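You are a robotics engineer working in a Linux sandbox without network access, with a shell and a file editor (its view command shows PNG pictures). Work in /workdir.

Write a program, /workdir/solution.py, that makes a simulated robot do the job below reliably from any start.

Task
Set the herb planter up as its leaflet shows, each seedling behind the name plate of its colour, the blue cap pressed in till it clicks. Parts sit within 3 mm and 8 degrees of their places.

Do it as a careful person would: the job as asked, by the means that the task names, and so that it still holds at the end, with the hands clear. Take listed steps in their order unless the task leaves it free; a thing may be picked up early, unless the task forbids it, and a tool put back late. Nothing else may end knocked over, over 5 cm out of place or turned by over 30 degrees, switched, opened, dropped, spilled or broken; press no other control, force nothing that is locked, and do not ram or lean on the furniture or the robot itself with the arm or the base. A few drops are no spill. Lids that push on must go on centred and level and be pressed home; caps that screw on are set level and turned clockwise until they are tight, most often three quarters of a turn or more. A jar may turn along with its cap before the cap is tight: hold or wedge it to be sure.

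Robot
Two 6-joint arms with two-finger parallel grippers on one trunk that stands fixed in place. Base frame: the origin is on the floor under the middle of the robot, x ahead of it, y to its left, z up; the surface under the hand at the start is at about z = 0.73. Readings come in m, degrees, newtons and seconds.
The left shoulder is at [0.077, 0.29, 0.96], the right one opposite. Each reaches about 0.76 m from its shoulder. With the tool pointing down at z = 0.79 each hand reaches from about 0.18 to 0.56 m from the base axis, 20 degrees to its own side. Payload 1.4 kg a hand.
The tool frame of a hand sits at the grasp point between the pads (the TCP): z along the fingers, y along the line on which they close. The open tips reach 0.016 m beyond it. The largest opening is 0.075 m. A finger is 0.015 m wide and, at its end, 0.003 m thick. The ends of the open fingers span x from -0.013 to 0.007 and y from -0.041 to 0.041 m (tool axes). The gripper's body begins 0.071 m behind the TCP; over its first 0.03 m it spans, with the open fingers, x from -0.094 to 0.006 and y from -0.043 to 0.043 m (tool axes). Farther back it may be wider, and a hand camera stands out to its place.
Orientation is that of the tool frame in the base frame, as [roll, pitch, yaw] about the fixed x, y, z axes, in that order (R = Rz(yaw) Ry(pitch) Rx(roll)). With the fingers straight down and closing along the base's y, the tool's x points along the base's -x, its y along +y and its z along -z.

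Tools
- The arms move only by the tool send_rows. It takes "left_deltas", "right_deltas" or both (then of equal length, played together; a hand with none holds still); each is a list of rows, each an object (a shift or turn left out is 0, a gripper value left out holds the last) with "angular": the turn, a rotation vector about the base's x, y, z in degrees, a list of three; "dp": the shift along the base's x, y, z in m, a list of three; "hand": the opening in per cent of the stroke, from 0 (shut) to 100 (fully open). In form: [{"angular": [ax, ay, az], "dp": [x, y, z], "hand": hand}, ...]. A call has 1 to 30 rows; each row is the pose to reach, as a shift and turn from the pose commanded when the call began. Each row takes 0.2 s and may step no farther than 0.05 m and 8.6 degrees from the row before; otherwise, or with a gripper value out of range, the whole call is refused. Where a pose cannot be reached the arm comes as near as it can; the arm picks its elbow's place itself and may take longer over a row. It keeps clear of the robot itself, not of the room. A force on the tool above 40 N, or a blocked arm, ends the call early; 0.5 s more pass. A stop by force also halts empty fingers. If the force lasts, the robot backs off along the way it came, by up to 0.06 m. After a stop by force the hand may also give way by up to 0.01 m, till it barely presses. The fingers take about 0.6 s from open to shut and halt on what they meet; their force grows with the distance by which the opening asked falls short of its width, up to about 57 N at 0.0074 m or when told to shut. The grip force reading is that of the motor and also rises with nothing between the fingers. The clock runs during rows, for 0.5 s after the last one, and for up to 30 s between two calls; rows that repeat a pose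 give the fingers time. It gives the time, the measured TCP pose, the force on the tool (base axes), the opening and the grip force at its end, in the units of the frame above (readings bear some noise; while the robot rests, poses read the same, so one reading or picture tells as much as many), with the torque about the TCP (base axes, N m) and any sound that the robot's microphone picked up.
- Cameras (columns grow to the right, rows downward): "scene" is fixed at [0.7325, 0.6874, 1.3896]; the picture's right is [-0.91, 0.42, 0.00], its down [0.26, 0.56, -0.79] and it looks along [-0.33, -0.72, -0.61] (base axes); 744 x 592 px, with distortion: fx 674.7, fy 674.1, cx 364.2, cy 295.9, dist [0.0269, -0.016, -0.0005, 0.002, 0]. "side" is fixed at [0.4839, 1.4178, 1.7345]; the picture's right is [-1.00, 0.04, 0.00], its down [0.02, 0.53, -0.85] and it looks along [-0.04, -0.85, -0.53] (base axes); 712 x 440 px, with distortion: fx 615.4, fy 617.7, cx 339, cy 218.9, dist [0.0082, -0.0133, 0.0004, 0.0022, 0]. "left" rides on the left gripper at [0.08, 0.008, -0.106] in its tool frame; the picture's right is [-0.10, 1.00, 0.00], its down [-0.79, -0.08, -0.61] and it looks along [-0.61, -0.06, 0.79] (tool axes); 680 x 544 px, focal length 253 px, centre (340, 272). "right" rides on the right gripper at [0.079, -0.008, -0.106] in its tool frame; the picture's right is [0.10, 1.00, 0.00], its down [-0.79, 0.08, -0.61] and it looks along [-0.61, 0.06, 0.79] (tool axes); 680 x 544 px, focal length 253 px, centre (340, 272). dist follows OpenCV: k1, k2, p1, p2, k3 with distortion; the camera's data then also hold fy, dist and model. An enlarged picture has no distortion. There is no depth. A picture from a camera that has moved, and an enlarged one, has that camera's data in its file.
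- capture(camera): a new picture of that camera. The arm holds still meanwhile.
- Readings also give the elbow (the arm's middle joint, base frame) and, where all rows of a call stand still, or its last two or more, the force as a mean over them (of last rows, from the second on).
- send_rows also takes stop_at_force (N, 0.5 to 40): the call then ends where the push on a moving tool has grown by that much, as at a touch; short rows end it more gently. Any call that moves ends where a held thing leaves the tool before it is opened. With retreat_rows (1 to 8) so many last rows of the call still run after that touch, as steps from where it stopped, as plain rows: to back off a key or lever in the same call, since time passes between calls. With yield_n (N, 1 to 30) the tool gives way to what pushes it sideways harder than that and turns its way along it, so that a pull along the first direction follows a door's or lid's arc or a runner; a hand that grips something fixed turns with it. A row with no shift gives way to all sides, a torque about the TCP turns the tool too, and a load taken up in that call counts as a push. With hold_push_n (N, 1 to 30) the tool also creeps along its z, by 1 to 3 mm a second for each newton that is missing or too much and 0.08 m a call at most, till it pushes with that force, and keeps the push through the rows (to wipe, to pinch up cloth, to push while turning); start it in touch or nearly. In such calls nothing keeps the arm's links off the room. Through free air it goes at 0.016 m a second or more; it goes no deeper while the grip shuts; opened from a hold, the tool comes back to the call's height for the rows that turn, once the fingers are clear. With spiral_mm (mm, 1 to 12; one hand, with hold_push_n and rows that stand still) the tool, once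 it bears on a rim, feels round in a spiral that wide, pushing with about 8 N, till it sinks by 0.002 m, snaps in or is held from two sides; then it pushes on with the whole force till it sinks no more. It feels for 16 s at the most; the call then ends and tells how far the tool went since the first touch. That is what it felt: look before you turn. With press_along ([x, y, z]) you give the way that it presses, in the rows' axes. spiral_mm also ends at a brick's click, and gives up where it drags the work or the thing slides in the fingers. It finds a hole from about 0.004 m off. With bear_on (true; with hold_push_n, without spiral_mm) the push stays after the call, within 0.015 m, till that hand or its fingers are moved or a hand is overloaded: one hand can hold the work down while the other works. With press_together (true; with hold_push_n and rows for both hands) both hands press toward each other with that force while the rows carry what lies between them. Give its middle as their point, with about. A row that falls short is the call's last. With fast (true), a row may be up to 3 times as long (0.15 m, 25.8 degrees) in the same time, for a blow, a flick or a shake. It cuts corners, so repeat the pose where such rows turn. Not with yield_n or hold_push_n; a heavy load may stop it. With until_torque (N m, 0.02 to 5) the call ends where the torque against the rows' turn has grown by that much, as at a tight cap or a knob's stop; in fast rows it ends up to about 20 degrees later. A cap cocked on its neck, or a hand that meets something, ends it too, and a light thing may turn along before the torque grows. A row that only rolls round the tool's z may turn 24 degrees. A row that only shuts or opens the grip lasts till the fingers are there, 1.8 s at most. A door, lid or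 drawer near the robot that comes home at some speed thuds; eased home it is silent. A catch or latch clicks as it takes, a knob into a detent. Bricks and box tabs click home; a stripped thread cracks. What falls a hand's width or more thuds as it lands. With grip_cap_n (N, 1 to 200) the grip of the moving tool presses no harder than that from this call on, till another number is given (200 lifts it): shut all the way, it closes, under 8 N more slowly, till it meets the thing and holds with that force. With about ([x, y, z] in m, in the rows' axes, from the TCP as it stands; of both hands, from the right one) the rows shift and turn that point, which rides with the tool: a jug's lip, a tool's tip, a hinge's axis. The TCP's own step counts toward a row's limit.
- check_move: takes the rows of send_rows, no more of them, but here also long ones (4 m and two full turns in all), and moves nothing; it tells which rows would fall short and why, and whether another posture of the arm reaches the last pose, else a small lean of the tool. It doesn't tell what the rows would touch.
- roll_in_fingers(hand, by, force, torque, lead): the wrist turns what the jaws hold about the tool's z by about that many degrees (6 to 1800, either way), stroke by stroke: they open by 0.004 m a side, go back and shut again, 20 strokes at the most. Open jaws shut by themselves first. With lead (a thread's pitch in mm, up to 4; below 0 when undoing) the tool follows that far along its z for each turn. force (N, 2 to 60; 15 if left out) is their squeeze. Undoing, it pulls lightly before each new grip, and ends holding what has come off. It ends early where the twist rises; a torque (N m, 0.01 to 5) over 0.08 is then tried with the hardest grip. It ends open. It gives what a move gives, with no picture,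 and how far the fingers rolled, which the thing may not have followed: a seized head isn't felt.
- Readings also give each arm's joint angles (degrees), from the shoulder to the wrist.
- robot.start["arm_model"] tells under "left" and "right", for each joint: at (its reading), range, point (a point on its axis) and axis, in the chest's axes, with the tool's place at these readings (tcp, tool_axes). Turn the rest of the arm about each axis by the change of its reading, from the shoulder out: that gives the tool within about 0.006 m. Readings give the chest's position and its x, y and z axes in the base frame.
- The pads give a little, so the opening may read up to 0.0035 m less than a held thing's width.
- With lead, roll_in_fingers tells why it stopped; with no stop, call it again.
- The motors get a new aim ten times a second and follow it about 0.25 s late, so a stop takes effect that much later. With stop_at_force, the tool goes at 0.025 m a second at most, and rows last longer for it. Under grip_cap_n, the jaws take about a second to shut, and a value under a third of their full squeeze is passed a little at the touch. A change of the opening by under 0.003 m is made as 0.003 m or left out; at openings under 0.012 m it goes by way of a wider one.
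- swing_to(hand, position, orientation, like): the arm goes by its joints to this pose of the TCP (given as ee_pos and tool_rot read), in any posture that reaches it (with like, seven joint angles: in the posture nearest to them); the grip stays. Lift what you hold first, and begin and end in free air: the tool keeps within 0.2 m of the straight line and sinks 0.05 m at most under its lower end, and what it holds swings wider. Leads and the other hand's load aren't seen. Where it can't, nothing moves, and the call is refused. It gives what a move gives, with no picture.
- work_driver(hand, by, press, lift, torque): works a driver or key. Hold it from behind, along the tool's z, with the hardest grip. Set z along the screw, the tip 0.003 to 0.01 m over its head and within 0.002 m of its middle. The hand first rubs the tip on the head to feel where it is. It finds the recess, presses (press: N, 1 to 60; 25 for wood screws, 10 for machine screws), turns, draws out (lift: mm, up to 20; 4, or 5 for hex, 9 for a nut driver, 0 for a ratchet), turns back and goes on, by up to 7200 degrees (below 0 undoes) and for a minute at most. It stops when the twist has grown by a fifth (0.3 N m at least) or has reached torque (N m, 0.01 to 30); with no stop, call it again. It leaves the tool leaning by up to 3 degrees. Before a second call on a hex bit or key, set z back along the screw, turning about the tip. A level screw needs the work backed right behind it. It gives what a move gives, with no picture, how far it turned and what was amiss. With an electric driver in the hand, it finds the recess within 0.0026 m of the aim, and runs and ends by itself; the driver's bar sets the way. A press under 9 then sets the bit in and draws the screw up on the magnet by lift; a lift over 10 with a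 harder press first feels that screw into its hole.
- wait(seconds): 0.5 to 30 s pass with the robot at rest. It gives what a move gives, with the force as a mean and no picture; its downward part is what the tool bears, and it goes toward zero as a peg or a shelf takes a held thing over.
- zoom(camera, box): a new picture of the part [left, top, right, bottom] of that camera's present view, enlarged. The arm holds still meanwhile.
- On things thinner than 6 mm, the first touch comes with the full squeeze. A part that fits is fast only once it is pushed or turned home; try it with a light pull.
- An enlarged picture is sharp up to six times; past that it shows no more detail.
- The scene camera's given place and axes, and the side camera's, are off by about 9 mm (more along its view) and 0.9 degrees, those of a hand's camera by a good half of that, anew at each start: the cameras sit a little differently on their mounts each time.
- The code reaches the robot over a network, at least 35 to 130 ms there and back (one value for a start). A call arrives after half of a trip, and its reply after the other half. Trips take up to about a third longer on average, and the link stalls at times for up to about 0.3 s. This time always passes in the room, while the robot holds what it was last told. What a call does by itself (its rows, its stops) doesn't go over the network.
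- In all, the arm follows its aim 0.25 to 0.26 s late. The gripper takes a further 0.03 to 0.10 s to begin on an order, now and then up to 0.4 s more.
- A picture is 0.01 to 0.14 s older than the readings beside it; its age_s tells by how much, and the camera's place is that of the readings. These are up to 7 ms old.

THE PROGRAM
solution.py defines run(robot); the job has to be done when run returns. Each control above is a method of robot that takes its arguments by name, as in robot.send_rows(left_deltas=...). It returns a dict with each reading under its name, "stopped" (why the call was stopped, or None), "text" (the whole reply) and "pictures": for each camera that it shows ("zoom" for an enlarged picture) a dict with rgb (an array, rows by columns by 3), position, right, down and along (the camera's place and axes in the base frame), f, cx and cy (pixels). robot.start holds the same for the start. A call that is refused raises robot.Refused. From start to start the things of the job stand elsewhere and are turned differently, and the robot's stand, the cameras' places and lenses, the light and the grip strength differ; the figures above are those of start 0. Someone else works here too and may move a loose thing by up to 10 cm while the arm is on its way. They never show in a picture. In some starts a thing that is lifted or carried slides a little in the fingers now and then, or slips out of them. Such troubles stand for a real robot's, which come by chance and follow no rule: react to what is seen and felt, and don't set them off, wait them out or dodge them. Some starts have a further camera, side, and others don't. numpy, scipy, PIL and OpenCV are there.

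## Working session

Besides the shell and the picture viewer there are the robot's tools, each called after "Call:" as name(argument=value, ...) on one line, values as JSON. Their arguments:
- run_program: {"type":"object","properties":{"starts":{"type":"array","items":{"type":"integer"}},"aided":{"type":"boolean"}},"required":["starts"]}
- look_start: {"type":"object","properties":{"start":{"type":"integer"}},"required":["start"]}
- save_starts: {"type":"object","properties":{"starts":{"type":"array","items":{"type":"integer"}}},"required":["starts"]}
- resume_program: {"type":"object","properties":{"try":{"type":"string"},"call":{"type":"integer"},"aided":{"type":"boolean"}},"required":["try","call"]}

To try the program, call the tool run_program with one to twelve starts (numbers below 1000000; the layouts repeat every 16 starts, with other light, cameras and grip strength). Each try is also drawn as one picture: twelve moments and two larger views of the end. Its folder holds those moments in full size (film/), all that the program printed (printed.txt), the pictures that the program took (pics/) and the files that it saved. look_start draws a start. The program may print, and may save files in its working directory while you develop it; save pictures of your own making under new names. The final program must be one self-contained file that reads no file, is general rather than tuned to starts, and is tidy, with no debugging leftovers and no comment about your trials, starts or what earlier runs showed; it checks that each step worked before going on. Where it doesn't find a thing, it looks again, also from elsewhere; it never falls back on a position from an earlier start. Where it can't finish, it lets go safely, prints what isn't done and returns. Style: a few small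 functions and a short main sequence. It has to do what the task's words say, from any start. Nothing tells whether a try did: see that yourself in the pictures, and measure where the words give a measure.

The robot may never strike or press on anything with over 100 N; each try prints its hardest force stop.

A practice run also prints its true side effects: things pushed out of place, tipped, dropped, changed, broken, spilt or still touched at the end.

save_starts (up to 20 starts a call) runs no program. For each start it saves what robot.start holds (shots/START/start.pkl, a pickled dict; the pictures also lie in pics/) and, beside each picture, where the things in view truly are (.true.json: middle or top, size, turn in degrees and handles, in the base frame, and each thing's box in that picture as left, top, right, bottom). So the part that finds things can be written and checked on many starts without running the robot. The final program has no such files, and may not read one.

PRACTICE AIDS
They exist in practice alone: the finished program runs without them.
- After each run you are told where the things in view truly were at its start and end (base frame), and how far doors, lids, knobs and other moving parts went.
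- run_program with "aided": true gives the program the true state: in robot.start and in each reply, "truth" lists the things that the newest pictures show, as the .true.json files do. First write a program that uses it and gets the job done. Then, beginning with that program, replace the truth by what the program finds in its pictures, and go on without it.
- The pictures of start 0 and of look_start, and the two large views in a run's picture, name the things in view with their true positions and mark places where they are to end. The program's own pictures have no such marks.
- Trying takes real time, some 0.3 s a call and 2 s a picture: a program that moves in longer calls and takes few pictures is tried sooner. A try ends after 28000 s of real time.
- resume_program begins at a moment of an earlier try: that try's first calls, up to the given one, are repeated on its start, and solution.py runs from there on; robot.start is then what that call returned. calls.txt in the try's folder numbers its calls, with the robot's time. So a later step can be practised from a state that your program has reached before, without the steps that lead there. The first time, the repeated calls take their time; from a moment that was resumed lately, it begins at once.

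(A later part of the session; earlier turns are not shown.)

```bash
cd /workdir; cat dev/p6_job.py
```

```text
from p5_find import *
# ---------------------------------------------------------------- picking and placing

DOWN = [0, 0, -1]
SQUEEZE = {PLATE: 60, LID: 60, CAP: 60, STICK: 45, CUP: 15, POT: 15}  # newtons
# Where the lid lies to draw a part nearer: with its end hole round a seedling, or on a cup with two pegs behind it.
CATCHES = {POT: [pose((-CUP_X[0], 0, 8))], CUP: [pose((99, 0, 35), turn(0, 0, spin)) for spin in (0, 180)]}
# How far a part that sits in its seat may seem to be off: sideways, in height and in degrees.
SEATED = {PLATE: (5, 2.5, 5), LID: (5, 2, 1.5), CAP: (2.5, 2.2, 6), STICK: (3, 3, 7), CUP: (3.5, 3.5, 7),
          POT: (4, 4, 7)}


def facing(T, part, hint):
    """Of the poses that the part's symmetry makes equal to T, the one nearest to the hint."""
    R = T[:3, :3].T @ hint[:3, :3]
    spin = np.degrees(np.arctan2(R[1, 0] - R[0, 1], R[0, 0] + R[1, 1]))
    return T @ pose(R=turn(0, 0, {LID: 0, PLATE: 180 * round(spin / 180)}.get(part.shape, spin)))


def misfit(part, T):
    """The shift and turn of the part from the pose T."""
    return untwist(inv(facing(T, part, part.world)) @ part.world)


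def confirm(views, body, things, trouble):
    """The body has to show in a view; the lid in most, as its row of holes also fits partly where it is not."""
    count, least = (4, .75) if body.shape is LID else (1, .55)
    if showing(views, body, things, count) < least:
        raise Trouble(f"the {body.name} {trouble}")


def squared(T):
    """Where a flat part at this pose in the tool frame ends up when the fingers close on its faces."""
    R = turn(*np.degrees(np.cross(T[:3, 1], (0, np.sign(T[1, 1]), 0))))
    return pose(R @ T[:3, 3] * (1, 0, 1), R @ T[:3, :3])


def approach(arm, part, grip, G, bodies):
    """Bring the open hand to the pose G in the part's frame, by sight. Returns whether it got there."""
    planned = part.world
    arm.travel(raised(planned @ G, 45), bodies, opening=grip.opening)
    for attempt in range(4):
        views = arm.look(part, (part.world @ G)[:3, 3])
        off = difference(part.world @ G, arm.hand.T)[0]
        log("pick", len(views), showing(views, part, arm.things), np.r_[difference(part.world @ G, arm.hand.T)], arm.offset)  #dbg
        if attempt == 0:
            confirm(views, part, arm.things, "is not where it was")
        if norm(misfit(part, planned)[:3]) > 12:
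            raise Trouble(f"the {part.name} has been moved")
        if attempt == 3 or norm(off) < 2.5 or attempt and off[2] > 9:
            return norm(off) < min(7, grip.depth + 1)
        arm.settle(part.world @ G)


def grasp(arm, part, grip, G, bodies):
    """Take hold of the part with the tool at the pose G in its frame."""
    planned = part.world
    if approach(arm, part, grip, G, bodies):
        arm.fingers(0, grip_cap_n=SQUEEZE[part.shape])
    if not -5 < arm.gap - grip.width < 4 or arm.gap < 1.5:
        arm.shunned.append(part.world @ G)
        raise Trouble(f"the fingers missed the {part.name}")
    part.attach(Body(np.eye(4), parent=arm.hand, slack=CLOSING * freedom(part)))
    part.T = squared(part.T) if part.shape is PLATE else part.T
    part.slack, arm.held, arm.held_gap, arm.source = np.zeros(6), part, arm.gap, planned
    view = arm.view(arm.hand.T[:3, 3], 160)
    fit([(view, part)], arm.things, (12, 7, 4, 3, 2), [part.parent])
    log("held", arm.gap, agreement([view], part, arm.things), untwist(part.parent.T))  #dbg
    part.parent.slack = PINCH * freedom(part)


def holding(arm, T):
    """The tool pose that puts the held part at the pose T."""
    return facing(T, arm.held, arm.meant) @ inv(arm.held.world) @ arm.hand.T


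def hover(arm, target, holder, bodies, within):
    """Bring the held part to the pose that target() gives, by sight."""
    arm.travel(holding(arm, raised(target(), 15)), bodies)
    for attempt in range(5):
        views = arm.look(holder, target()[:3, 3], helped=True)
        off = untwist(inv(target()) @ arm.held.world)
        log("hover", off, holder and agreement(views, holder, arm.things), np.array([100 * agreement([v], arm.held, arm.things) for v in views]).round(), untwist(arm.held.parent.T))  #dbg
        confirm(views, arm.held, arm.things, "sits askew in the fingers")
        if holder:
            confirm(views, holder, arm.things, "is not where it was")
        if attempt == 4 or norm(off[:2] / within) < 1 + attempt / 4 and abs(off[2]) < 4:
            break
        arm.settle(holding(arm, target()))


def press(arm, force, rows=6, **options):
    """Push the held part down with this force. Returns whether something was heard to click."""
    reply = arm.send([arm.hand.T] * rows, hold_push_n=force, press_along=DOWN, **options)
    log("press", force, options, misfit(arm.held, arm.goal()) if arm.held else "", reply[arm.name + "_wrist_force"], brief(reply))  #dbg
    return any(line.startswith("heard") and ("snap" in line or "click" in line) for line in reply["text"].splitlines())


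def leaning(end, inset, height, tilt):
    """A plate's pose in its seat's frame, with its corner at this end lowest, so far from its place and so high."""
    corner = pose((end * PLATE.hi[0], 0, 0))
    return corner @ pose((-end * inset, 0, height), turn(0, end * tilt, 0)) @ inv(corner)


def slot_in(arm, goal, holder, bodies):
    """A plate goes in by one corner, is moved against that end of its slot and is then let down the rest of the way.

    The corner comes down a little in front of the slot and is nudged back until it drops in.
    """
    def corner(end):
        return put(inv(goal()) @ facing(arm.held.world, arm.held, goal()), np.array([end * PLATE.hi[0], 0, 0]))

    def tool(end, *way, across=0):
        return holding(arm, goal() @ pose((0, across, 0)) @ leaning(end, *way))

    tools = np.array([tool(end, 3.5, 6, 8) for end in (1, -1)])
    unseen = np.array([1, -1]) * (goal()[:3, 0] @ tools[0, :3, 0]) < 0
    end = (1, -1)[(pose_costs(tools, arm, arm.gap, [b for b in bodies if b is not arm.held]) + 3 * unseen).argmin()]
    front = -np.sign(goal()[:3, 1] @ holder.world[:3, 1])
    hover(arm, lambda: goal() @ pose((0, .9 * front, 0)) @ leaning(end, 3.5, 13.5, 8), holder, bodies, (2, .9))
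    arm.move(raised(arm.hand.T, 4.5 - corner(end)[2]), 4)
    log("slid down", end, corner(end) * (end, front, 1), unseen[int(end < 0)])  #dbg
    for nudge in (2.5, 3.5, 4.5):
        if corner(end)[2] > 5.5 and (front * corner(end)[1] > 0 or corner(end)[2] < 7):
            arm.move(tool(end, 3.5, 4, 8, across=corner(end)[1] - front * nudge), 2)
            log("slid nudge", nudge, corner(end) * (end, front, 1))  #dbg
    if corner(end)[2] > 5.5:
        return False
    across = corner(end)[1]
    for _ in range(3):
        if end * corner(end)[0] < PLATE.hi[0] + 1:
            arm.move(tool(end, -2.5, 5, 8, across=across), 2.5)
            log("slid on", corner(end) * (end, 1, 1), corner(-end) * (end, 1, 1))  #dbg
    for _ in range(4):
        if corner(-end)[2] > 7:
            arm.move(tool(end, -3, -1, 6.5, across=across), 2.5)
            log("slid in", corner(end) * (end, 1, 1), corner(-end) * (end, 1, 1))  #dbg
    if corner(-end)[2] > 7.5 or not lower(arm, goal):
        return False
    arm.look(holder, goal()[:3, 3], helped=True)
    log("slid seen", corner(end) * (end, front, 1), corner(-end) * (end, front, 1), untwist(arm.held.parent.T))  #dbg
    return max(corner(end)[2], corner(-end)[2]) < 5


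def feel_in(arm, goal, holder, bodies):
    """A part with little play is let down lightly; if it stays on the rim, it feels round for its seat.

    The cap is then pressed until it clicks.
    """
    depth = DEPTH[arm.held.shape]
    hover(arm, lambda: raised(goal(), depth + 4), holder, bodies, .8)
    clicked = press(arm, 4, 8)
    if not clicked and misfit(arm.held, goal())[2] > depth - 4:
        clicked = press(arm, 6, spiral_mm=4)
    if misfit(arm.held, goal())[2] > depth - 3:
        return False
    return arm.held.shape is not CAP or clicked or any(press(arm, force) for force in (14, 22, 30))


def lower(arm, goal):
    """Let the held part down onto its place, or until the fingers are about to touch what is there."""
    T, fingers = holding(arm, goal()), Hand(arm.gap + 12).fingers
    near = [b for b in arm.things if b is not arm.held]
    heights = np.arange(0, 20.)
    room = clearances(puts(np.array([raised(T, dz) for dz in heights]), fingers), near).min(1)
    T = raised(T, heights[np.argmax(room > 2)])
    loose = arm.held.shape in DROP
    for _ in range(7 if loose else 3):
        shift, spin = difference(T, arm.hand.T)
        if abs(shift[2]) > 2.5 or norm(spin) > 4 or loose and norm(shift[:2]) > .8:
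            arm.move(T, 8)
            log("lowering", np.r_[difference(T, arm.hand.T)])  #dbg
    log("lower", heights[np.argmax(room > 2)], np.r_[difference(T, arm.hand.T)])  #dbg
    return arm.hand.T[2, 3] < T[2, 3] + 8


def let_go(arm, T, holder):
    """Open the fingers and draw the hand up. The part is then taken to lie at the pose T on the holder."""
    part, arm.held = arm.held, None
    arm.fingers(arm.gap + 12)
    part.T, part.parent, part.slack = T, None, table_slack(part.shape)
    part.attach(holder)
    arm.move(raised(arm.hand.T, 45))


def overdrawn(pull):
    """The lid goes a little farther than the part that it draws, as its catch is loose."""
    return pull + 7 * pull / norm(pull)


def drag(arm, part, catch, pull, bodies):
    """Lower the held lid to its catch on a far part, draw that along the table and lift the lid off it again."""
    def lid(lift=0):
        return raised(part.world @ catch, lift)

    arm.meant, clear = lid(), part.shape.hi[2] - catch[2, 3] + 10
    hover(arm, lambda: lid(clear), part, bodies, 1.5)
    arm.move(holding(arm, lid()), 10)
    for _ in range(3):
        arm.creep(holding(arm, lid()))
        arm.look(part, part.world[:3, 3], helped=True)
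        off = put(inv(part.world) @ arm.held.world @ inv(catch), np.zeros(3))
        log("noose", off, misfit(arm.held, lid()), untwist(arm.held.parent.T))  #dbg
        if norm(off[:2]) < 6 and off[2] < 3.5:
            arm.move(holding(arm, pose(overdrawn(pull)) @ lid(4)), 10)
            part.T, part.slack = pose(pull) @ part.T, table_slack(part.shape, 5)
            arm.look(part, part.world[:3, 3], helped=True)
            log("pulled", misfit(arm.held, lid()), untwist(arm.held.parent.T))  #dbg
            arm.move(holding(arm, lid(4)), 5)
            log("centred", misfit(arm.held, lid()))  #dbg
            break
    arm.move(holding(arm, lid(clear + 10)), 10)
    confirm(arm.look(part, part.world[:3, 3], helped=True), part, arm.things, "is not where it was drawn to")
    log("drawn", part.T[:3, 3])  #dbg


def put_back(arm, bodies):
    """Set the held part down where it was taken from."""
    arm.meant = arm.source
    hover(arm, lambda: raised(arm.source, 14), None, bodies, 1)
    press(arm, 3, 12)
    let_go(arm, arm.source, None)


def place(arm, T, holder, bodies, final):
    """Put the held part at the pose T, in its seat on the holder or at a rest.

    The loose seats of cups and seedlings do not centre them, so these are looked at again before they are let go.
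    """
    part, seat, arm.meant = arm.held, inv(holder.world) @ T if holder else T, T
    goal = (lambda: holder.world @ seat) if holder else (lambda: seat)
    arm.goal = goal  #dbg
    if final and PLAY[part.shape] < 2:
        way_in = slot_in if part.shape is PLATE else feel_in
        if not any(way_in(arm, goal, holder, bodies) for _ in range(4)):
            raise Trouble(f"the {part.name} does not go in")
    else:
        hover(arm, lambda: raised(goal(), DEPTH[part.shape] + 5 if final else 12), holder, bodies, 1.5 if final else 4)
    for attempt in range(4):
        if not lower(arm, goal):
            raise Trouble(f"the {part.name} is caught on something")
        if not final or part.shape not in DROP:
            break
        arm.look(holder, goal()[:3, 3], helped=True)
        log("before release", misfit(part, goal()), untwist(part.parent.T))  #dbg
        if norm(misfit(part, goal())[:2]) < 1 + attempt / 3:
            break
    let_go(arm, goal(), holder)
    part.slack = seat_slack(part.shape) if final else part.slack
    views = arm.look(part, part.world[:3, 3], helped=True)
    log("placed", np.array([100 * agreement([v], part, arm.things) for v in views]).round(), misfit(part, goal()))  #dbg
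    if showing(views, part, arm.things) < .75:
        raise Trouble(f"the {part.name} does not show clearly where it was put")
    part.slack = np.minimum(part.slack, SETTLED) if final else part.slack


# ---------------------------------------------------------------- the job

CHEST = Body(np.eye(4), Block((0, -420, 806), (168, 420, 854)))
TRUNK = Body(np.eye(4), Block((0, -420, 700), (144, 420, 854)))
# Where the left hand waits and looks from, as x, y, z, heading and lean; the right one does so opposite.
LOOKOUTS = [(335, 320, 1030, -45, 36), (470, 270, 1010, -70, 30), (290, 190, 1000, -15, 30)]


class Job:
    def __init__(self, robot):
        self.kit = new_kit()
        self.steps = [[self.kit[name] for name in step] for step in LEAFLET]
        self.things, self.walls, self.troubled = [], [CHEST, TRUNK], True
        self.plan = None  # for the held part: the arm, the part's next pose, what that is on, and if it is its seat
        self.pull = None  # the shift by which a far part is to be drawn nearer
        self.free_depth = 200  # how far behind the trough the table is known to be free
        self.arms = [Arm(robot, side, self.things) for side in ("left", "right")]
        fixed = [Eye(robot, name, self.things) for name in ("scene", "side") if name in robot.start["pictures"]]
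        self.eyes = fixed + self.arms
        for eye in self.eyes:
            eye.hiders = [CHEST] + [arm.hand for arm in self.arms]
        for arm in self.arms:
            arm.helpers = [eye for eye in self.eyes if eye is not arm]
            arm.calibrate()

    def bodies(self, arm=None):
        return self.things + self.walls + [other.hand for other in self.arms if arm and other is not arm]

    def park(self, arm, lookout=LOOKOUTS[0]):
        x, y, z, heading, lean = np.array(lookout) * (1, np.sign(arm.shoulder[1]), 1, np.sign(arm.shoulder[1]), 1)
        T = pose((x, y, z), turn(0, 0, heading) @ turn(0, 180 - lean, 0))
        if norm(difference(T, arm.hand.T)[0]) > 40:
            arm.travel(T, self.bodies(arm))

    def make_room(self, arm):
        """Park the other arm. Returns what this one has to keep clear of."""
        self.park(self.arms[arm is self.arms[0]])
        return self.bodies(arm)

    def survey(self):
        """Look over the whole table, from further places while a thing is missing."""
        for lookout, span in zip(LOOKOUTS, (850, 1100, 1400)):
            for arm in self.arms:
                self.park(arm, lookout)
            take_stock([(eye, eye.view(MIDDLE, span)) for eye in self.eyes], self.kit, self.things)
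            if len(self.things) == len(self.kit):
                break
        if self.kit["trough"] in self.things:
            self.walls = [CHEST, TRUNK, self.leaflet()]

    def leaflet(self):
        """A wall that keeps the hands off the leaflet, which leans back behind all parts."""
        T = self.kit["trough"].world
        back = max(put(inv(T) @ b.world, grid(*zip(b.shape.lo, b.shape.hi)))[:, 1].max() for b in self.things)
        self.free_depth = max(self.free_depth, back + 15)
        return Body(T @ pose((0, self.free_depth, 0), turn(-35, 0, 0)), Block((-300, 0, 0), (300, 20, 400)))

    def seated(self, part):
        if part not in self.things or part.holder not in self.things or part.held:
            return False
        off = misfit(part, part.home)
        return all(np.less((norm(off[:2]), abs(off[2]), norm(off[3:])), SEATED[part.shape]))

    def free_spots(self, reach, *gone):
        """Places on the table, among the things, with room for a cup or a seedling. The roomiest come first."""
        hull = cv2.convexHull(np.float32([b.world[:2, 3] for b in self.things]))
        spots = grid(range(230, 760, 20), range(-350, 351, 20), [TABLE])
        among = np.array([cv2.pointPolygonTest(hull, tuple(p[:2]), True) > -10 for p in spots])
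        spots = spots[among & (distance(spots, self.arms) < reach)]
        others = [b for b in self.things if b not in gone]
        room = clearances(spots[:, None] + grid([0], [0], (10, 40)), others, 90)[:, 1:].min(1)
        return [spots[k] for k in np.argsort(-room) if room[k] > 48]

    def rests(self, part):
        """Free poses where the part may be put down for a new grip, each with what it then lies on."""
        trough, found = self.kit["trough"], []
        others = [b for b in self.things if b.shape not in (LID, TROUGH, PLATE)]
        for spin in (40, 65, 90, 115, 140, -40, -65, -90, -115, -140) if part.shape is LID else ():
            poses = np.array([trough.world @ pose((x, 0, RIM_Z - DEPTH[LID]), turn(0, 0, spin)) for x in (0, -55, 55)])
            found += [(T, trough) for T in poses[clearances(puts(poses, LID.skin), others).min(1) > 16][:1]]
        for spot in self.free_spots(620, part) if part.shape in (CAP, CUP, POT) else ():
            if len(found) < 8 and all(norm(T[:3, 3] - spot) > 70 for T, _ in found):
                found.append((pose(spot), None))
        return found

    def pick_cost(self, part, T):
        """How awkward it is to take the part from the pose T once all other parts are in place."""
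        seats = {}
        for b in self.kit.values():
            seats[b] = Body(b.seat, b.shape, seats[b.holder]) if b.holder and b is not part else b
        return grip_costs(part, T, self.arms, [seats.get(b, b) for b in self.bodies()])[0].min()

    def too_far(self, part):
        T = part.world
        return part.shape in CATCHES and distance(T[:3, 3], self.arms) > 680 and self.pick_cost(part, T) > 8

    def plan_drag(self, far):
        """A pose of the lid that catches a far part, a pull that brings this within reach, and the lid's grip costs."""
        def costs_at(T):
            return grip_costs(lid, T, self.arms, self.bodies())[0]

        lid, here, least, best = self.kit["lid"], far.world[:3, 3], 50, None
        poses = np.array([pose(here, turn(0, 0, spin)) @ T for spin in range(0, 360, 12) for T in CATCHES[far.shape]])
        catching, rests = np.array([costs_at(T) for T in poses]), [(T, costs_at(T)) for T, _ in self.rests(lid)]
        pulls = [(self.pick_cost(far, pose(spot)) + norm(spot - here) / 50, spot - here)
                 for spot in self.free_spots(710, far, lid) if 30 < norm(spot - here) < 200]
        for after, pull in sorted([entry for entry in pulls if entry[0] < 11 and rests], key=lambda entry: entry[0]):
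            way = np.array([pose(share * overdrawn(pull)) for share in np.linspace(0, 1, 9)])
            swept = np.hstack([puts(shift @ poses, LID.skin) for shift in way])
            fine = clearances(swept, [b for b in self.bodies() if b not in (lid, far)])[:, 1:].min(1) > 12
            fine &= (far.shape is POT) | ((poses[:, :2, 3] - here[:2]) @ pull[:2] > 92 * norm(pull))
            top = here + pull + (0, 0, RIM_Z)
            resting = np.min([costs + 1000 * (LID.dist(put(inv(T), top)) < 35) for T, costs in rests], 0)
            for T, costs in zip(poses[fine], resting + catching[fine]):
                if after + costs.min() < least:
                    costs = costs + np.max([costs_at(shift @ T) for shift in way[2::2]], 0)
                    if after + costs.min() < least:
                        least, best = after + costs.min(), (T, pull, costs)
        return best

    def take_up(self, part):
        """Pick the part up for the move to its seat, or to a rest from where it can be taken there.

        Before the lid goes on, it is taken to any cup or seedling that is too far for the fingers.
        """
        goal, holder, onward = facing(part.home, part, part.world), part.holder, 0
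        for far in filter(self.too_far, self.things if part.shape is LID and part.troubles < 5 else ()):
            if found := self.plan_drag(far):
                holder, (goal, self.pull, onward) = far, found
                log("noose for", far.name, self.pull, onward.min(), [arm.lack for arm in self.arms])  #dbg
                break
        rests = self.rests(part)
        move = next_move(part, goal, [T for T, _ in rests], self.arms, self.bodies(), onward)
        if not move:
            raise Trouble(f"the {part.name} is out of reach")
        arm, grip, G, stop, G_end = move
        log(part.name, arm.name, "final" if stop is goal else "rest", "width", grip.width, "depth", grip.depth, arm.stance(part.world @ G), arm.stance(stop @ G_end))  #dbg
        on = holder if stop is goal else next(b for T, b in rests if T is stop)
        self.plan = arm, (inv(on.world) if on else np.eye(4)) @ stop @ G_end @ inv(G), on, stop is goal
        grasp(arm, part, grip, G, self.make_room(arm))
        arm.move(raised(arm.hand.T, 45))

    def lid_rest(self, arm):
        """The rest that suits the held lid best, in the trough's frame."""
        lid, bodies = arm.held, [b for b in self.bodies(arm) if b is not arm.held]
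        rests, seating = [T for T, _ in self.rests(lid)], grip_costs(lid, lid.home, self.arms, bodies)[0]
        costs = pose_costs(np.array([holding(arm, T) for T in rests]), arm, arm.gap + 12, bodies)
        costs += [min(12, (seating + grip_costs(lid, T, self.arms, bodies)[0]).min()) for T in rests]
        return inv(lid.holder.world) @ rests[costs.argmin()]

    def carry(self, part):
        """Move the part to its seat, or a stage nearer to it."""
        for body in (part, part.holder):
            if body not in self.things:
                raise Trouble(f"the {body.name} is not to be seen")
        if not part.held:
            self.take_up(part)
        arm, T, on, final = self.plan
        if on and on.shape in CATCHES:
            self.plan = arm, None, part.holder, False
            return drag(arm, on, T, self.pull, self.bodies(arm))
        T = self.lid_rest(arm) if T is None else T
        place(arm, on.world @ T if on else T, on, self.bodies(arm), final)

    def recover(self):
        """Get the hands clear and look at everything anew."""
        for arm in self.arms:
            if not arm.held and arm.gap < 70:
                arm.fingers(arm.gap + 12)
            if arm.hand.T[2, 3] < TABLE + 150:
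                arm.move(raised(arm.hand.T, 40))
        self.survey()

    def turn_of(self, part):
        """Within a step, a held part comes first, then those that gave least trouble, and of these the nearest."""
        away = distance(part.world[:3, 3], self.arms) if part in self.things else np.inf
        return not part.held, part.troubles // 2, away

    def complete(self, step):
        """Seat the parts of one step, looking again where something goes wrong. Returns whether all are seated."""
        part = step[0]
        for _ in range(12 + 3 * len(step)):
            try:
                if self.troubled:
                    self.recover()
                self.troubled = False
                if all(map(self.seated, step)):
                    break
                part = min((part for part in step if not self.seated(part)), key=self.turn_of)
                checkpoint(self, part.name)  #dbg
                self.carry(part)
            except Trouble as trouble:
                log("TROUBLE", trouble)  #dbg
                print(f"Looking again, as {trouble}.")
                self.troubled, part.troubles = True, part.troubles + 1
        return all(map(self.seated, step))

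    def finish(self):
        """Put back what a hand still holds, get the hands clear and tell how things stand."""
        try:
            for arm in self.arms:
                if arm.held:
                    put_back(arm, self.bodies(arm))
            self.survey()
        except Trouble as trouble:
            print(f"No last look, as {trouble}.")
        log("end", *[f"{part.name} {misfit(part, part.home)}" for step in self.steps for part in step if part in self.things and part.holder in self.things])  #dbg
        undone = [part.name for step in self.steps for part in step if not self.seated(part)]
        print("Not seen in place: " + ", ".join(undone) + "." if undone else "The planter is set up.")


def run(robot):
    job = Job(robot)
    main(job)  #dbg
def main(job):  #dbg
    for step in job.steps:
        if not job.complete(step):
            break
    job.finish()
```

```bash
cd /workdir; cat dev/p4_arm.py dev/p3_reach.py
```

```text
from p3_reach import *
from devlog import *  #dbg
# ---------------------------------------------------------------- moving and looking with an arm

# How a part may shift in the fingers: as they close, as a rule and at worst.
CLOSING, PINCH, SLIDE = np.array([(.2, 2, .2, 2, .3, 2), (1, .5, 1, 1, 2, 1), (3, .5, 5, 2, 10, 2)])


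class Trouble(Exception):
    """A step did not work out."""


def freedom(part):
    """A plate stays flat between the fingers."""
    return np.array([1, .1, 1, 0, 1, 0]) if part.shape is PLATE else 1


def blend(A, B, n=12):
    """Poses along the straight way from A to B."""
    s = np.linspace(0, 1, n)[:, None]
    path = twists(np.c_[A[:3, 3] + s * (B - A)[:3, 3], s * angles(B[:3, :3] @ A[:3, :3].T)])
    path[:, :3, :3] = path[:, :3, :3] @ A[:3, :3]
    return path


def difference(A, B):
    """The shift and the turn, in base axes, that take the pose A to the pose B."""
    return (B[..., :3, 3] - A[:3, 3],
            Rotation.from_matrix(B[..., :3, :3] @ A[:3, :3].T).as_rotvec(degrees=True))


def paced(path, step, spin_step=7):
    """Poses of the path, one for each row, that start and end gently and are at most a step apart."""
    gaps = [max(norm(shift) / step, norm(spin) / spin_step) for shift, spin in map(difference, path, path[1:])]
    way, picked, at = np.r_[0, np.cumsum(gaps)] + np.arange(len(path)) * 1e-9, [], 0
    while at < way[-1] - 1e-6 or not picked:
        at = min(way[-1], at + min(1, .3 + .6 * at, .15 + .5 * (way[-1] - at)))
        k = min(np.interp(at, way, range(len(path))), len(path) - 1.000001)
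        picked.append(blend(path[int(k)], path[int(k) + 1], 101)[round(100 * (k % 1))])
    return np.array(picked)


class Eye:
    """A camera. Its mover is the body that a fit shifts to set the camera's place right; doubt says by how many mm."""
    SLACK = np.array([1, 1, 1.5, .1, .1, .1])

    def __init__(self, robot, name, things):
        self.robot, self.name, self.things = robot, name, things
        self.camera = self.mover = Body(camera_pose(robot.start["pictures"][name]))
        self.wide, self.hiders, self.doubt = View(robot.start["pictures"][name], self.camera), [], 6

    def picture(self, box):
        if box:
            return self.robot.zoom(camera=self.name, box=box)["pictures"]["zoom"]
        return self.robot.capture(camera=self.name)["pictures"][self.name]

    def view(self, point=None, span=None):
        """A new picture: the whole view, or an enlarged one that shows so many mm round the point."""
        self.mover.slack = self.doubt * self.SLACK
        if point is None:
            self.wide = View(self.picture(None), self.camera, self.hiders)
            return self.wide
        size, depth = self.wide.size, max(put(inv(self.camera.world), point)[2], 30)
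        half = size / 2 * np.clip(span * self.wide.f / depth / size[0], 1 / 6, 1)
        middle = np.clip(self.wide.project(point) + .5, half, size - half)
        box = [float(v) for v in (*(middle - half), *(middle + half))]
        return View(self.picture(box), self.camera, self.hiders, self.wide.white)

    def register(self, view, spread=1, others=(), insist=False):
        """Set the camera's place right by the known things, and by the held one in other cameras' views.

        Returns whether the pictures then agree with them. If they do not, the best try is kept only where insisted on.
        """
        pairs, T, tries = [(view, b) for b in self.things if not b.held], self.mover.T, []
        pairs += [(other, b) for other in others for b in self.things if self.mover in b.chain()]
        for attempt in (1, 1.7, .5):
            self.mover.T, self.mover.slack = T, self.SLACK * self.doubt * spread * attempt
            search(pairs, self.mover, self.things)
            with keeping(pairs, self.mover):
                fit(pairs, self.things, (5, 3, 2))
                scores = np.array([agreement([v], b, self.things) for v, b in pairs])
            good = (scores > .6).sum() >= np.clip((scores >= 0).sum() / 2, 1, 4)
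            tries.append((good + np.nansum(scores ** 2), self.mover.T))
            log("register", self.name, good, (100 * scores[scores >= 0]).round(), untwist(inv(T) @ self.mover.T), quiet=good and attempt == 1)  #dbg
            if good:
                break
        self.mover.T, self.mover.slack = best_of(tries) if good or insist else T, self.SLACK * self.doubt
        return good

    def trust(self):
        """Keep what a fit has found out about the camera's place."""
        self.doubt = .3


class Arm(Eye):
    """One arm. Its hand's true stance is the one its motors read plus an offset, which each look sets right."""
    SLACK = np.array([1, 1, 1, .33, .33, .33])

    def __init__(self, robot, side, things):
        super().__init__(robot, side, things)
        self.shoulder = np.array([60, 300 if side == "left" else -300, 960.])
        self.hand = self.mover = Body(None)
        self.offset, self.read, self.still = np.zeros(6), None, True
        self.held, self.held_gap = None, 0
        self.source = self.meant = None  # where the held part comes from and where it is to go
        self.helpers, self.shunned = [], []  # the other eyes; tool poses where a grip has failed
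        self.radial_offsets, self.lack = [], 0  # the mm of full stretch that the arm lacks, going by its offsets
        self.note(robot.start)
        self.camera.attach(self.hand)

    def stance(self, T):
        return stance_of(T, self.shoulder) - self.offset

    def poses(self, stances):
        return poses_of(np.array(stances) + self.offset, self.shoulder)

    def note(self, reply):
        """Take in the readings of a reply."""
        R = Rotation.from_euler("xyz", reply[self.name + "_tool_rot"], degrees=True).as_matrix()
        read = pose(1000 * np.array(reply[self.name + "_ee_pos"]), R)
        shift, spin = difference(read if self.read is None else self.read, read)
        self.doubt = min(max(self.doubt, 4), self.doubt + norm(shift) / 70 + norm(spin) / 20)
        self.read, self.gap = read, 1000 * reply[self.name + "_finger_gap"]
        self.hand.T, self.hand.shape = self.poses([stance_of(read, self.shoulder)])[0], Hand(self.gap)

    def trust(self):
        self.offset, self.doubt = stance_of(self.hand.T, self.shoulder) - stance_of(self.read, self.shoulder), .7
        self.radial_offsets.append(self.offset[1])
        self.lack = max(0, -2 * np.median(self.radial_offsets))

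    def send(self, poses, opening=None, **options):
        """Play these tool poses as the rows of one call."""
        shifts, spins = difference(self.read, poses_of(within_reach(self.stance(np.array(poses)), 3), self.shoulder))
        hand = {} if opening is None else {"hand": float(np.clip(opening / .75, 0, 100))}
        rows = [{"dp": list(np.round(shift / 1000, 6)), "angular": list(np.round(spin, 3)), **hand}
                for shift, spin in zip(shifts, spins)]
        try:
            reply = self.robot.send_rows(**{self.name + "_deltas": rows}, **options)
        except self.robot.Refused as refusal:
            raise Trouble(f"a move was refused ({refusal})")
        self.note(reply)
        odd(reply, options)  #dbg
        self.still = False
        if self.held and (self.gap < self.held_gap / 2 or "left the tool" in str(reply["stopped"])):
            part, self.held = self.held, None
            part.attach(None)
            self.things.remove(part)
            raise Trouble(f"the {part.name} slipped out of the fingers")
        return reply

    def follow(self, path, *pace, **options):
        poses = paced(path, *pace)
        for _ in range(12):
            reply = self.send(poses[:30], **options)
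            shift, spin = difference(poses[:30][-1], self.hand.T)
            if reply["stopped"] or norm(shift) > 40 or norm(spin) > 15:
                break
            if len(poses) <= 30:
                return
            poses = paced(np.array([self.hand.T, *poses[30:]]), *pace)
        raise Trouble("the arm did not get where it was sent")

    def move(self, T, step=15, **options):
        self.follow(blend(self.hand.T, T), step, **options)

    def creep(self, T):
        """Go to a near pose slowly, and again while the hand comes to rest off it."""
        for _ in range(3):
            if norm(difference(T, self.hand.T)[0]) > 2:
                self.move(T, 5)
                log("creep", np.r_[difference(T, self.hand.T)])  #dbg

    def run_up(self, T):
        """A pose a little above and beside this one. Coming from there, every joint's friction acts the same way."""
        return self.poses([self.stance(T) + (.6, 1, 11, 0, 1.7, 2.4)])[0]

    def settle(self, T, **options):
        """Come down to a near pose by way of its run-up."""
        via = self.run_up(T)
        return self.send([*paced(blend(self.hand.T, via), 20), via, *blend(via, T, 9)[[3, 6, 7, 8]]], **options)

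    def fingers(self, opening, **options):
        return self.send([self.hand.T] * 2, opening, **options)

    def route(self, T, bodies, ample):
        """The lowest way up, round the trunk and down to the pose that leaves ample room, or else the roomiest."""
        points = np.vstack([self.hand.shape.skin] + ([put(self.held.T, self.held.shape.skin)] if self.held else []))
        ends, ways = np.array([self.hand.T, T]), []
        for height in np.arange(ends[:, 2, 3].min(), TABLE + 300, 15):
            start, end = self.stance(ends)
            tops = self.stance(np.array([raised(E, max(height - E[2, 3], 0)) for E in ends]))
            stances = np.vstack([np.linspace(a, b, n, endpoint=False) for a, b, n in
                                 ((start, tops[0], 6), (*tops, 40), (tops[1], end, 6))])
            stances = within_reach(stances, min(20, *leeway(np.array([start, end]))[0]))
            path = np.vstack([self.poses(stances), [T]])
            room = clearances(puts(path[6:47], points), [b for b in bodies if b is not self.held], ample).min(0)
            wanting = np.r_[ample - room, -3 * leeway(stances)[1].min()].clip(0)
            ways.append((-wanting @ wanting - height, path))
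            if room.min() >= ample:
                break
        log("route", len(ways), np.argmax([w[0] for w in ways]), (-max(w[0] for w in ways) - ends[:, 2, 3].min() - 15 * np.argmax([w[0] for w in ways])) ** .5, best_of(ways)[:, 2, 3].max(), quiet=len(ways) == 1 + np.argmax([w[0] for w in ways]))  #dbg
        return best_of(ways)

    def travel(self, T, bodies, **options):
        """Go to a far pose. A moving hand dips and sways, so with the long lid it goes higher and more slowly."""
        ample, *pace = (55, 20, 4) if self.held and self.held.shape is LID else (35, 35, 7)
        self.follow(np.vstack([self.route(self.run_up(T), bodies, ample), [T]]), *pace, **options)

    def view(self, point=None, span=None):
        """As for any camera, once the arm has come to rest."""
        for _ in range(8):
            if not self.still:
                before = self.read
                self.note(self.robot.wait(seconds=.5))
                self.still = norm(difference(before, self.read)[0]) < .35
                log("moving", np.r_[difference(before, self.read)], quiet=self.still)  #dbg
        return super().view(point, span)

    def calibrate(self):
        """Find how the camera really sits on its mount, from the fingers' edges at two openings."""
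        pairs, mount = [], Body(self.camera.T, slack=(3, 3, 6, .4, .4, .4))
        for opening in (26, 75):
            self.fingers(opening)
            pairs.append((View(self.picture([240., 190., 440., 350.]), mount), Body(np.eye(4), self.hand.shape)))
        search(pairs, mount)
        fit(pairs)
        self.camera.T = mount.T

    def refit(self, views, subject, kept):
        """Fit the hand and the things to the views. Search wider where the subject or the held part fits badly."""
        things, held, helped = self.things, self.held, len(views) > 2
        self.hand.slack = min(self.doubt, 2) * self.SLACK
        if helped and subject and subject.shape in (TROUGH, PLATE) and subject.chain()[-1].shape is TROUGH:
            realign(views, subject.chain()[-1], things)
        fit([(view, b) for view in views for b in things if not b.held], things, (7, 5, 3, 2, 2), kept)
        if subject and showing(views, subject, things) < (.9 if helped else .7):
            refind(views, subject, subject, subject.slack, things)
        if held and showing(views, held, things) < .8:
            refind(views, held, held.parent, SLIDE * freedom(held), things)
        if held and helped and showing(views[2:], held, things, 2) < .5:
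            self.register(views[0], 2, views[2:])

    def look(self, subject, focus, helped=False):
        """Take pictures, refit the hand and the subject to them and return them.

        The other cameras help where that is asked for, and where the hand's own does not show the subject. They also
        do where it shows nothing else, as a move of the subject would then pass for an error of the hand.
        """
        things, held = self.things, self.held
        helpers = [eye for eye in self.helpers * helped if eye.doubt <= 2 or eye.register(eye.view())]
        views = [self.view(), self.view(focus, 160)]
        if held and not agreement(views, held, things) > .7:
            refind(views, held, held.parent, SLIDE * freedom(held), things)
        for eye in helpers:
            eye.doubt = min(eye.doubt, 2)
            views.append(eye.view(focus, 260))
        believed, alone = self.hand.T, False
        if self.doubt > 2:
            self.register(views[0], 1, views[2:], insist=True)
            alone = not any(agreement(views[:1], b, things) > .5 for b in things if b is not subject and not b.held)
        kept = None if helpers else [self.hand] + (subject.chain() if subject else [])
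        self.refit(views, subject, kept)
        least = .75 if subject and subject.shape is LID else .55
        if subject and not helped and (alone or showing(views, subject, things) < least):
            log("help", alone)  #dbg
            self.hand.T = believed
            return self.look(subject, focus, helped=True)
        if subject and alone and 0 < showing(views[2:], subject, things, 1) < .5:
            snap(self, views)  #dbg
            self.hand.T = believed
            raise Trouble(f"the {subject.name} is not where it was")
        fit([(view, b) for view in views for b in things], things, (3, 2, 2), kept)
        for eye in [self] + helpers:
            eye.trust()
        snap(self, views)  #dbg
        return views
from p2_fit import *
# ---------------------------------------------------------------- what an arm can reach
# A stance is the bearing, radius and height of the wrist about the shoulder, and the hand's pitch,
# sideways tilt and roll. Paths that are straight in these terms go round the trunk.

UPPER_ARM, FOREARM, WRIST_LINK, WRIST_TO_TCP = 264, 252.3, 73.7, np.array([44, 0, 166.7])


def stance_of(T, shoulder):
    x, z = T[..., :3, 0], T[..., :3, 2]
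    wrist = T[..., :3, 3] - T[..., :3, :3] @ WRIST_TO_TCP - shoulder
    bearing = np.arctan2(wrist[..., 1], wrist[..., 0])
    c, s = np.cos(bearing), np.sin(bearing)
    pitch = np.arctan2(z[..., 0] * c + z[..., 1] * s, z[..., 2]) % (2 * np.pi)
    unrolled = np.stack([np.cos(pitch) * c, np.cos(pitch) * s, -np.sin(pitch)], -1)
    roll = np.arctan2((np.cross(unrolled, x) * z).sum(-1), (unrolled * x).sum(-1))
    tilt = np.arcsin(np.clip(z[..., 0] * s - z[..., 1] * c, -1, 1))
    return np.stack([np.degrees(bearing), norm(wrist[..., :2]), wrist[..., 2], *np.degrees([pitch, tilt, roll])], -1)


def poses_of(stances, shoulder):
    bearing, radius, height = np.radians(stances[:, 0]), stances[:, 1], stances[:, 2]
    T = np.tile(np.eye(4), (len(stances), 1, 1))
    R = Rotation.from_euler("z", bearing[:, None]) * Rotation.from_euler("YXZ", stances[:, 3:], degrees=True)
    T[:, :3, :3] = R.as_matrix()
    T[:, :3, 3] = shoulder + R.apply(WRIST_TO_TCP) + np.c_[radius * np.cos(bearing), radius * np.sin(bearing), height]
    return T


def leeway(stances):
    """How many mm the arm could still stretch in these stances, and how many degrees its joints have left."""
    _, radius, height, pitch, tilt, roll = np.moveaxis(stances, -1, 0)
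    out, up = radius - 20 - WRIST_LINK * np.sin(np.radians(pitch)), height - WRIST_LINK * np.cos(np.radians(pitch))
    span = np.hypot(out, up)
    bend = np.arccos(np.clip((span ** 2 - UPPER_ARM ** 2 - FOREARM ** 2) / (2 * UPPER_ARM * FOREARM), -1, 1))
    lift = np.arctan2(out, up) - np.arctan2(FOREARM * np.sin(bend), UPPER_ARM + FOREARM * np.cos(bend))
    wrist = pitch - np.degrees(lift + bend) - 13.8
    return UPPER_ARM + FOREARM - span, np.min([88 - abs(wrist), 70 - abs(tilt), 118 - abs(roll), (radius - 185) / 3], 0)


def within_reach(stances, stretch):
    """The stances, drawn in as far as is needed to leave the arm so much stretch."""
    for _ in range(4):
        stances = stances - np.outer(np.clip(stretch - leeway(stances)[0], 0, None), (0, 1, 0, 0, 0, 0))
    return stances


def puts(poses, P):
    return P @ poses[:, :3, :3].transpose(0, 2, 1) + poses[:, None, :3, 3]


def clearances(P, bodies, most=25):
    """How near each cloud of points comes to the table and to each body: an array of clouds by obstacles."""
    found, flat = [P[..., 2].min(1) - TABLE], P.reshape(-1, 3)
    for body in bodies:
        corners = put(body.world, grid(*zip(body.shape.lo, body.shape.hi)))
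        near = np.flatnonzero(flat[:, 2] < corners[:, 2].max() + most)
        near = near[(np.abs(flat[near] - corners.mean(0)) < np.ptp(corners, axis=0) / 2 + most).all(1)]
        d = np.full(len(flat), float(most))
        d[near] = body.shape.dist(put(inv(body.world), flat[near]))
        found.append(d.reshape(P.shape[:2]).min(1))
    return np.array(found).T


def shortfall(value, least, ample):
    """A cost that is nothing from an ample value on and rules out a value under the least."""
    return np.where(value < least, 1000, 3 * np.clip((ample - value) / (ample - least), 0, 1) ** 2)


def pose_costs(poses, arm, opening, bodies):
    """How awkward it is to come down to each of these tool poses with the fingers open."""
    stances = stance_of(poses, arm.shoulder)
    stretch, joints = np.minimum(leeway(stances), leeway(stances + (0, -2, 50, 0, 0, 0)))
    stretch = np.minimum(stretch, np.maximum(stretch - arm.lack, -6))
    cost = 5 * shortfall(stretch, -6, 10) + shortfall(stretch, -6, 35) + shortfall(joints, 4, 16)
    cost += stances[:, 4:] ** 2 @ (3e-4, 4e-5)
    for T in arm.shunned:
        cost += 8 * np.exp(-norm(poses[:, :3, 3] - T[:3, 3]) ** 2 / 900 - ((poses - T)[:, :3, :3] ** 2).sum((1, 2)) * 2)
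    hand, fine = Hand(opening), cost < 1000
    for points, least, tight, ample in ((hand.bulk, 2, 12, 20), (hand.fingers, .5, 1, 7)):
        if fine.any():
            room = clearances(np.hstack([puts(raised(poses[fine], dz), points) for dz in (0, 18)]), bodies)
            cost[fine] += shortfall(room, least, ample).sum(1) + 4 * shortfall(room[:, 1:], least, tight).sum(1)
            fine = cost < 1000
    return cost


# ---------------------------------------------------------------- choosing grips


class Grip:
    """A way to hold a part: tool poses in the part's frame that its symmetry makes equal.

    The fingers reach so deep past the point (x, 0), and their tips come down to the height `low`.
    """

    def __init__(self, x, low, spins, lean, depth, width, cost=0):
        T = pose(R=turn(0, 180 - lean, 0)) @ pose((.32 * depth - 2.5, 0, depth - 15.5))
        T = raised(T, low - put(T, Hand(0).fingers)[:, 2].min())
        self.poses = np.array([pose((x, 0, 0), turn(0, 0, spin)) @ T for spin in spins])
        self.depth, self.width, self.opening, self.cost = depth, width, min(75, width + 24), cost + (lean / 35) ** 2


def round_grips(width, *kinds, step=12):
    return [Grip(0, low, range(0, 360, step), lean, depth, width, cost)
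            for low, depth, cost, leans in kinds for lean in leans]


LEANS, STEEP = (-36, -24, -12, 0, 10, 18, 25, 31, 36, 41, 46, 51), (54, 57, 60, 62, 64)
GRIPS = {
    PLATE: [Grip(0, 18, [spin], lean, 10, 4) for spin in (0, 180) for lean in LEANS],
    LID: [Grip(x, 6, [spin], lean, 7, 58, ((x - 7) / 70) ** 2)
          for x in (-100, -60, -25, 7, 40, 70, 105) for spin in (0, 180) for lean in LEANS]
    + [Grip(x, 6, [spin], lean, 7, 22, 1 + (x / 55) ** 2)
       for x in (-124, -60, 4) for spin in (90, 270) for lean in LEANS],
    CUP: round_grips(51.4, (32, 9, 0, LEANS), (38, 6, 5, LEANS), (32, 9, 0, STEEP), (35, 6, 2, STEEP),
                     (37, 2, 20, (65, 67))),
    POT: round_grips(32, (37, 9, 0, LEANS), (43, 7, 4, LEANS), (37, 9, 0, STEEP), (41, 6, 2, STEEP)),
    CAP: round_grips(27, (10, 6, 0, LEANS + (-18, -6)), (11, 5, 2, STEEP), step=6),
    STICK: round_grips(16, (57, 7, 0, LEANS), (57, 5, 2, STEEP)),
}
DROP = {CUP: 7, POT: 7}  # these are let go so far above their seats, as the fingers reach below their rims


def grip_costs(part, T, arms, bodies, final=False):
    """For each arm and grip, the cost of holding the part at the pose T, and the best of the equal tool poses."""
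    T = raised(T, DROP.get(part.shape, 0) * final)
    bodies = [b for b in bodies if b is not part] + [Body(T, part.shape)]
    costs = [[pose_costs(T @ grip.poses, arm, grip.width + 12 if final else grip.opening, bodies) + grip.cost / 2
              for grip in GRIPS[part.shape]] for arm in arms]
    return [np.array([[best(cost) for cost in row] for row in costs]) for best in (np.min, np.argmin)]


def distance(P, arms):
    """How far the points are from the nearer arm."""
    return np.min([norm(P[..., :2] - arm.shoulder[:2]) for arm in arms], 0)


def next_move(part, goal, rests, arms, bodies, onward=0):
    """The first of the fewest and easiest moves that bring the part to its goal, by way of rests if need be.

    For each arm and grip, `onward` may give the cost of going on from the goal.
    Returns the arm, the grip, the tool pose in the part's frame, where the part goes and the tool pose there; or None.
    """
    stops = [goal, part.world]
    tables = [grip_costs(part, T, arms, bodies, T is goal) for T in stops]
    tables[0][0] += onward
    if (tables[0][0] + tables[1][0]).min() > 9:
        stops += rests
        tables += [grip_costs(part, T, arms, bodies) for T in rests]
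    costs = np.array([table[0] for table in tables])
    hops = (costs[:, None] + costs).min((2, 3)) + 5 + 1000 * np.eye(len(stops))
    to_go = np.r_[0, np.full(len(stops) - 1, 1000.)]
    for _ in range(3):
        to_go = np.minimum(to_go, (hops + to_go).min(1))
    stop = (hops[1] + to_go).argmin()
    if hops[1, stop] + to_go[stop] < 1000:
        arm, k = np.unravel_index((costs[1] + costs[stop]).argmin(), costs.shape[1:])
        grip = GRIPS[part.shape][k]
        return arms[arm], grip, grip.poses[tables[1][1][arm, k]], stops[stop], grip.poses[tables[stop][1][arm, k]]
```

```bash
cd /workdir; grep -n "call .*seedling\|call .*pot\|--- call" runs/065_start285/log.txt | head -40
```

```text
18:[1 172s] --- call 18 basil plate
41:[9 282s] --- call 82 thyme plate
66:[16 395s] --- call 141 chives plate
88:[22 499s] --- call 194 lid
105:[27 762s] --- call 237 lid
129:[36 925s] --- call 299 lid
136:[39 982s] --- call 322 lid
156:[48 1077s] --- call 384 cap
173:[54 1145s] --- call 431 dipstick
188:[60 1207s] --- call 477 cup 1
207:[66 1287s] --- call 528 cup 2
226:[72 1346s] --- call 574 cup 3
256:[80 1435s] --- call 642 basil seedling
280:[88 1504s] --- call 700 thyme seedling
297:[94 1571s] --- call 750 chives seedling
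319:[98 1629s] --- call 789 chives seedling
334:[101 1676s] --- call 819 chives seedling
348:[104 1723s] --- call 847 chives seedling
365:[107 1772s] --- call 877 chives seedling
381:[110 1819s] --- call 906 chives seedling
397:[113 1865s] --- call 935 chives seedling
414:[116 1910s] --- call 965 chives seedling
429:[119 1956s] --- call 993 chives seedling
445:[122 2001s] --- call 1022 chives seedling
461:[125 2045s] --- call 1051 chives seedling
477:[128 2091s] --- call 1080 chives seedling
494:[131 2142s] --- call 1110 chives seedling
508:[134 2193s] --- call 1137 chives seedling
524:[137 2257s] --- call 1166 chives seedling
540:[140 2313s] --- call 1195 chives seedling
556:[143 2366s] --- call 1224 chives seedling
573:[146 2413s] --- call 1254 chives seedling
590:[149 2463s] --- call 1284 chives seedling
```

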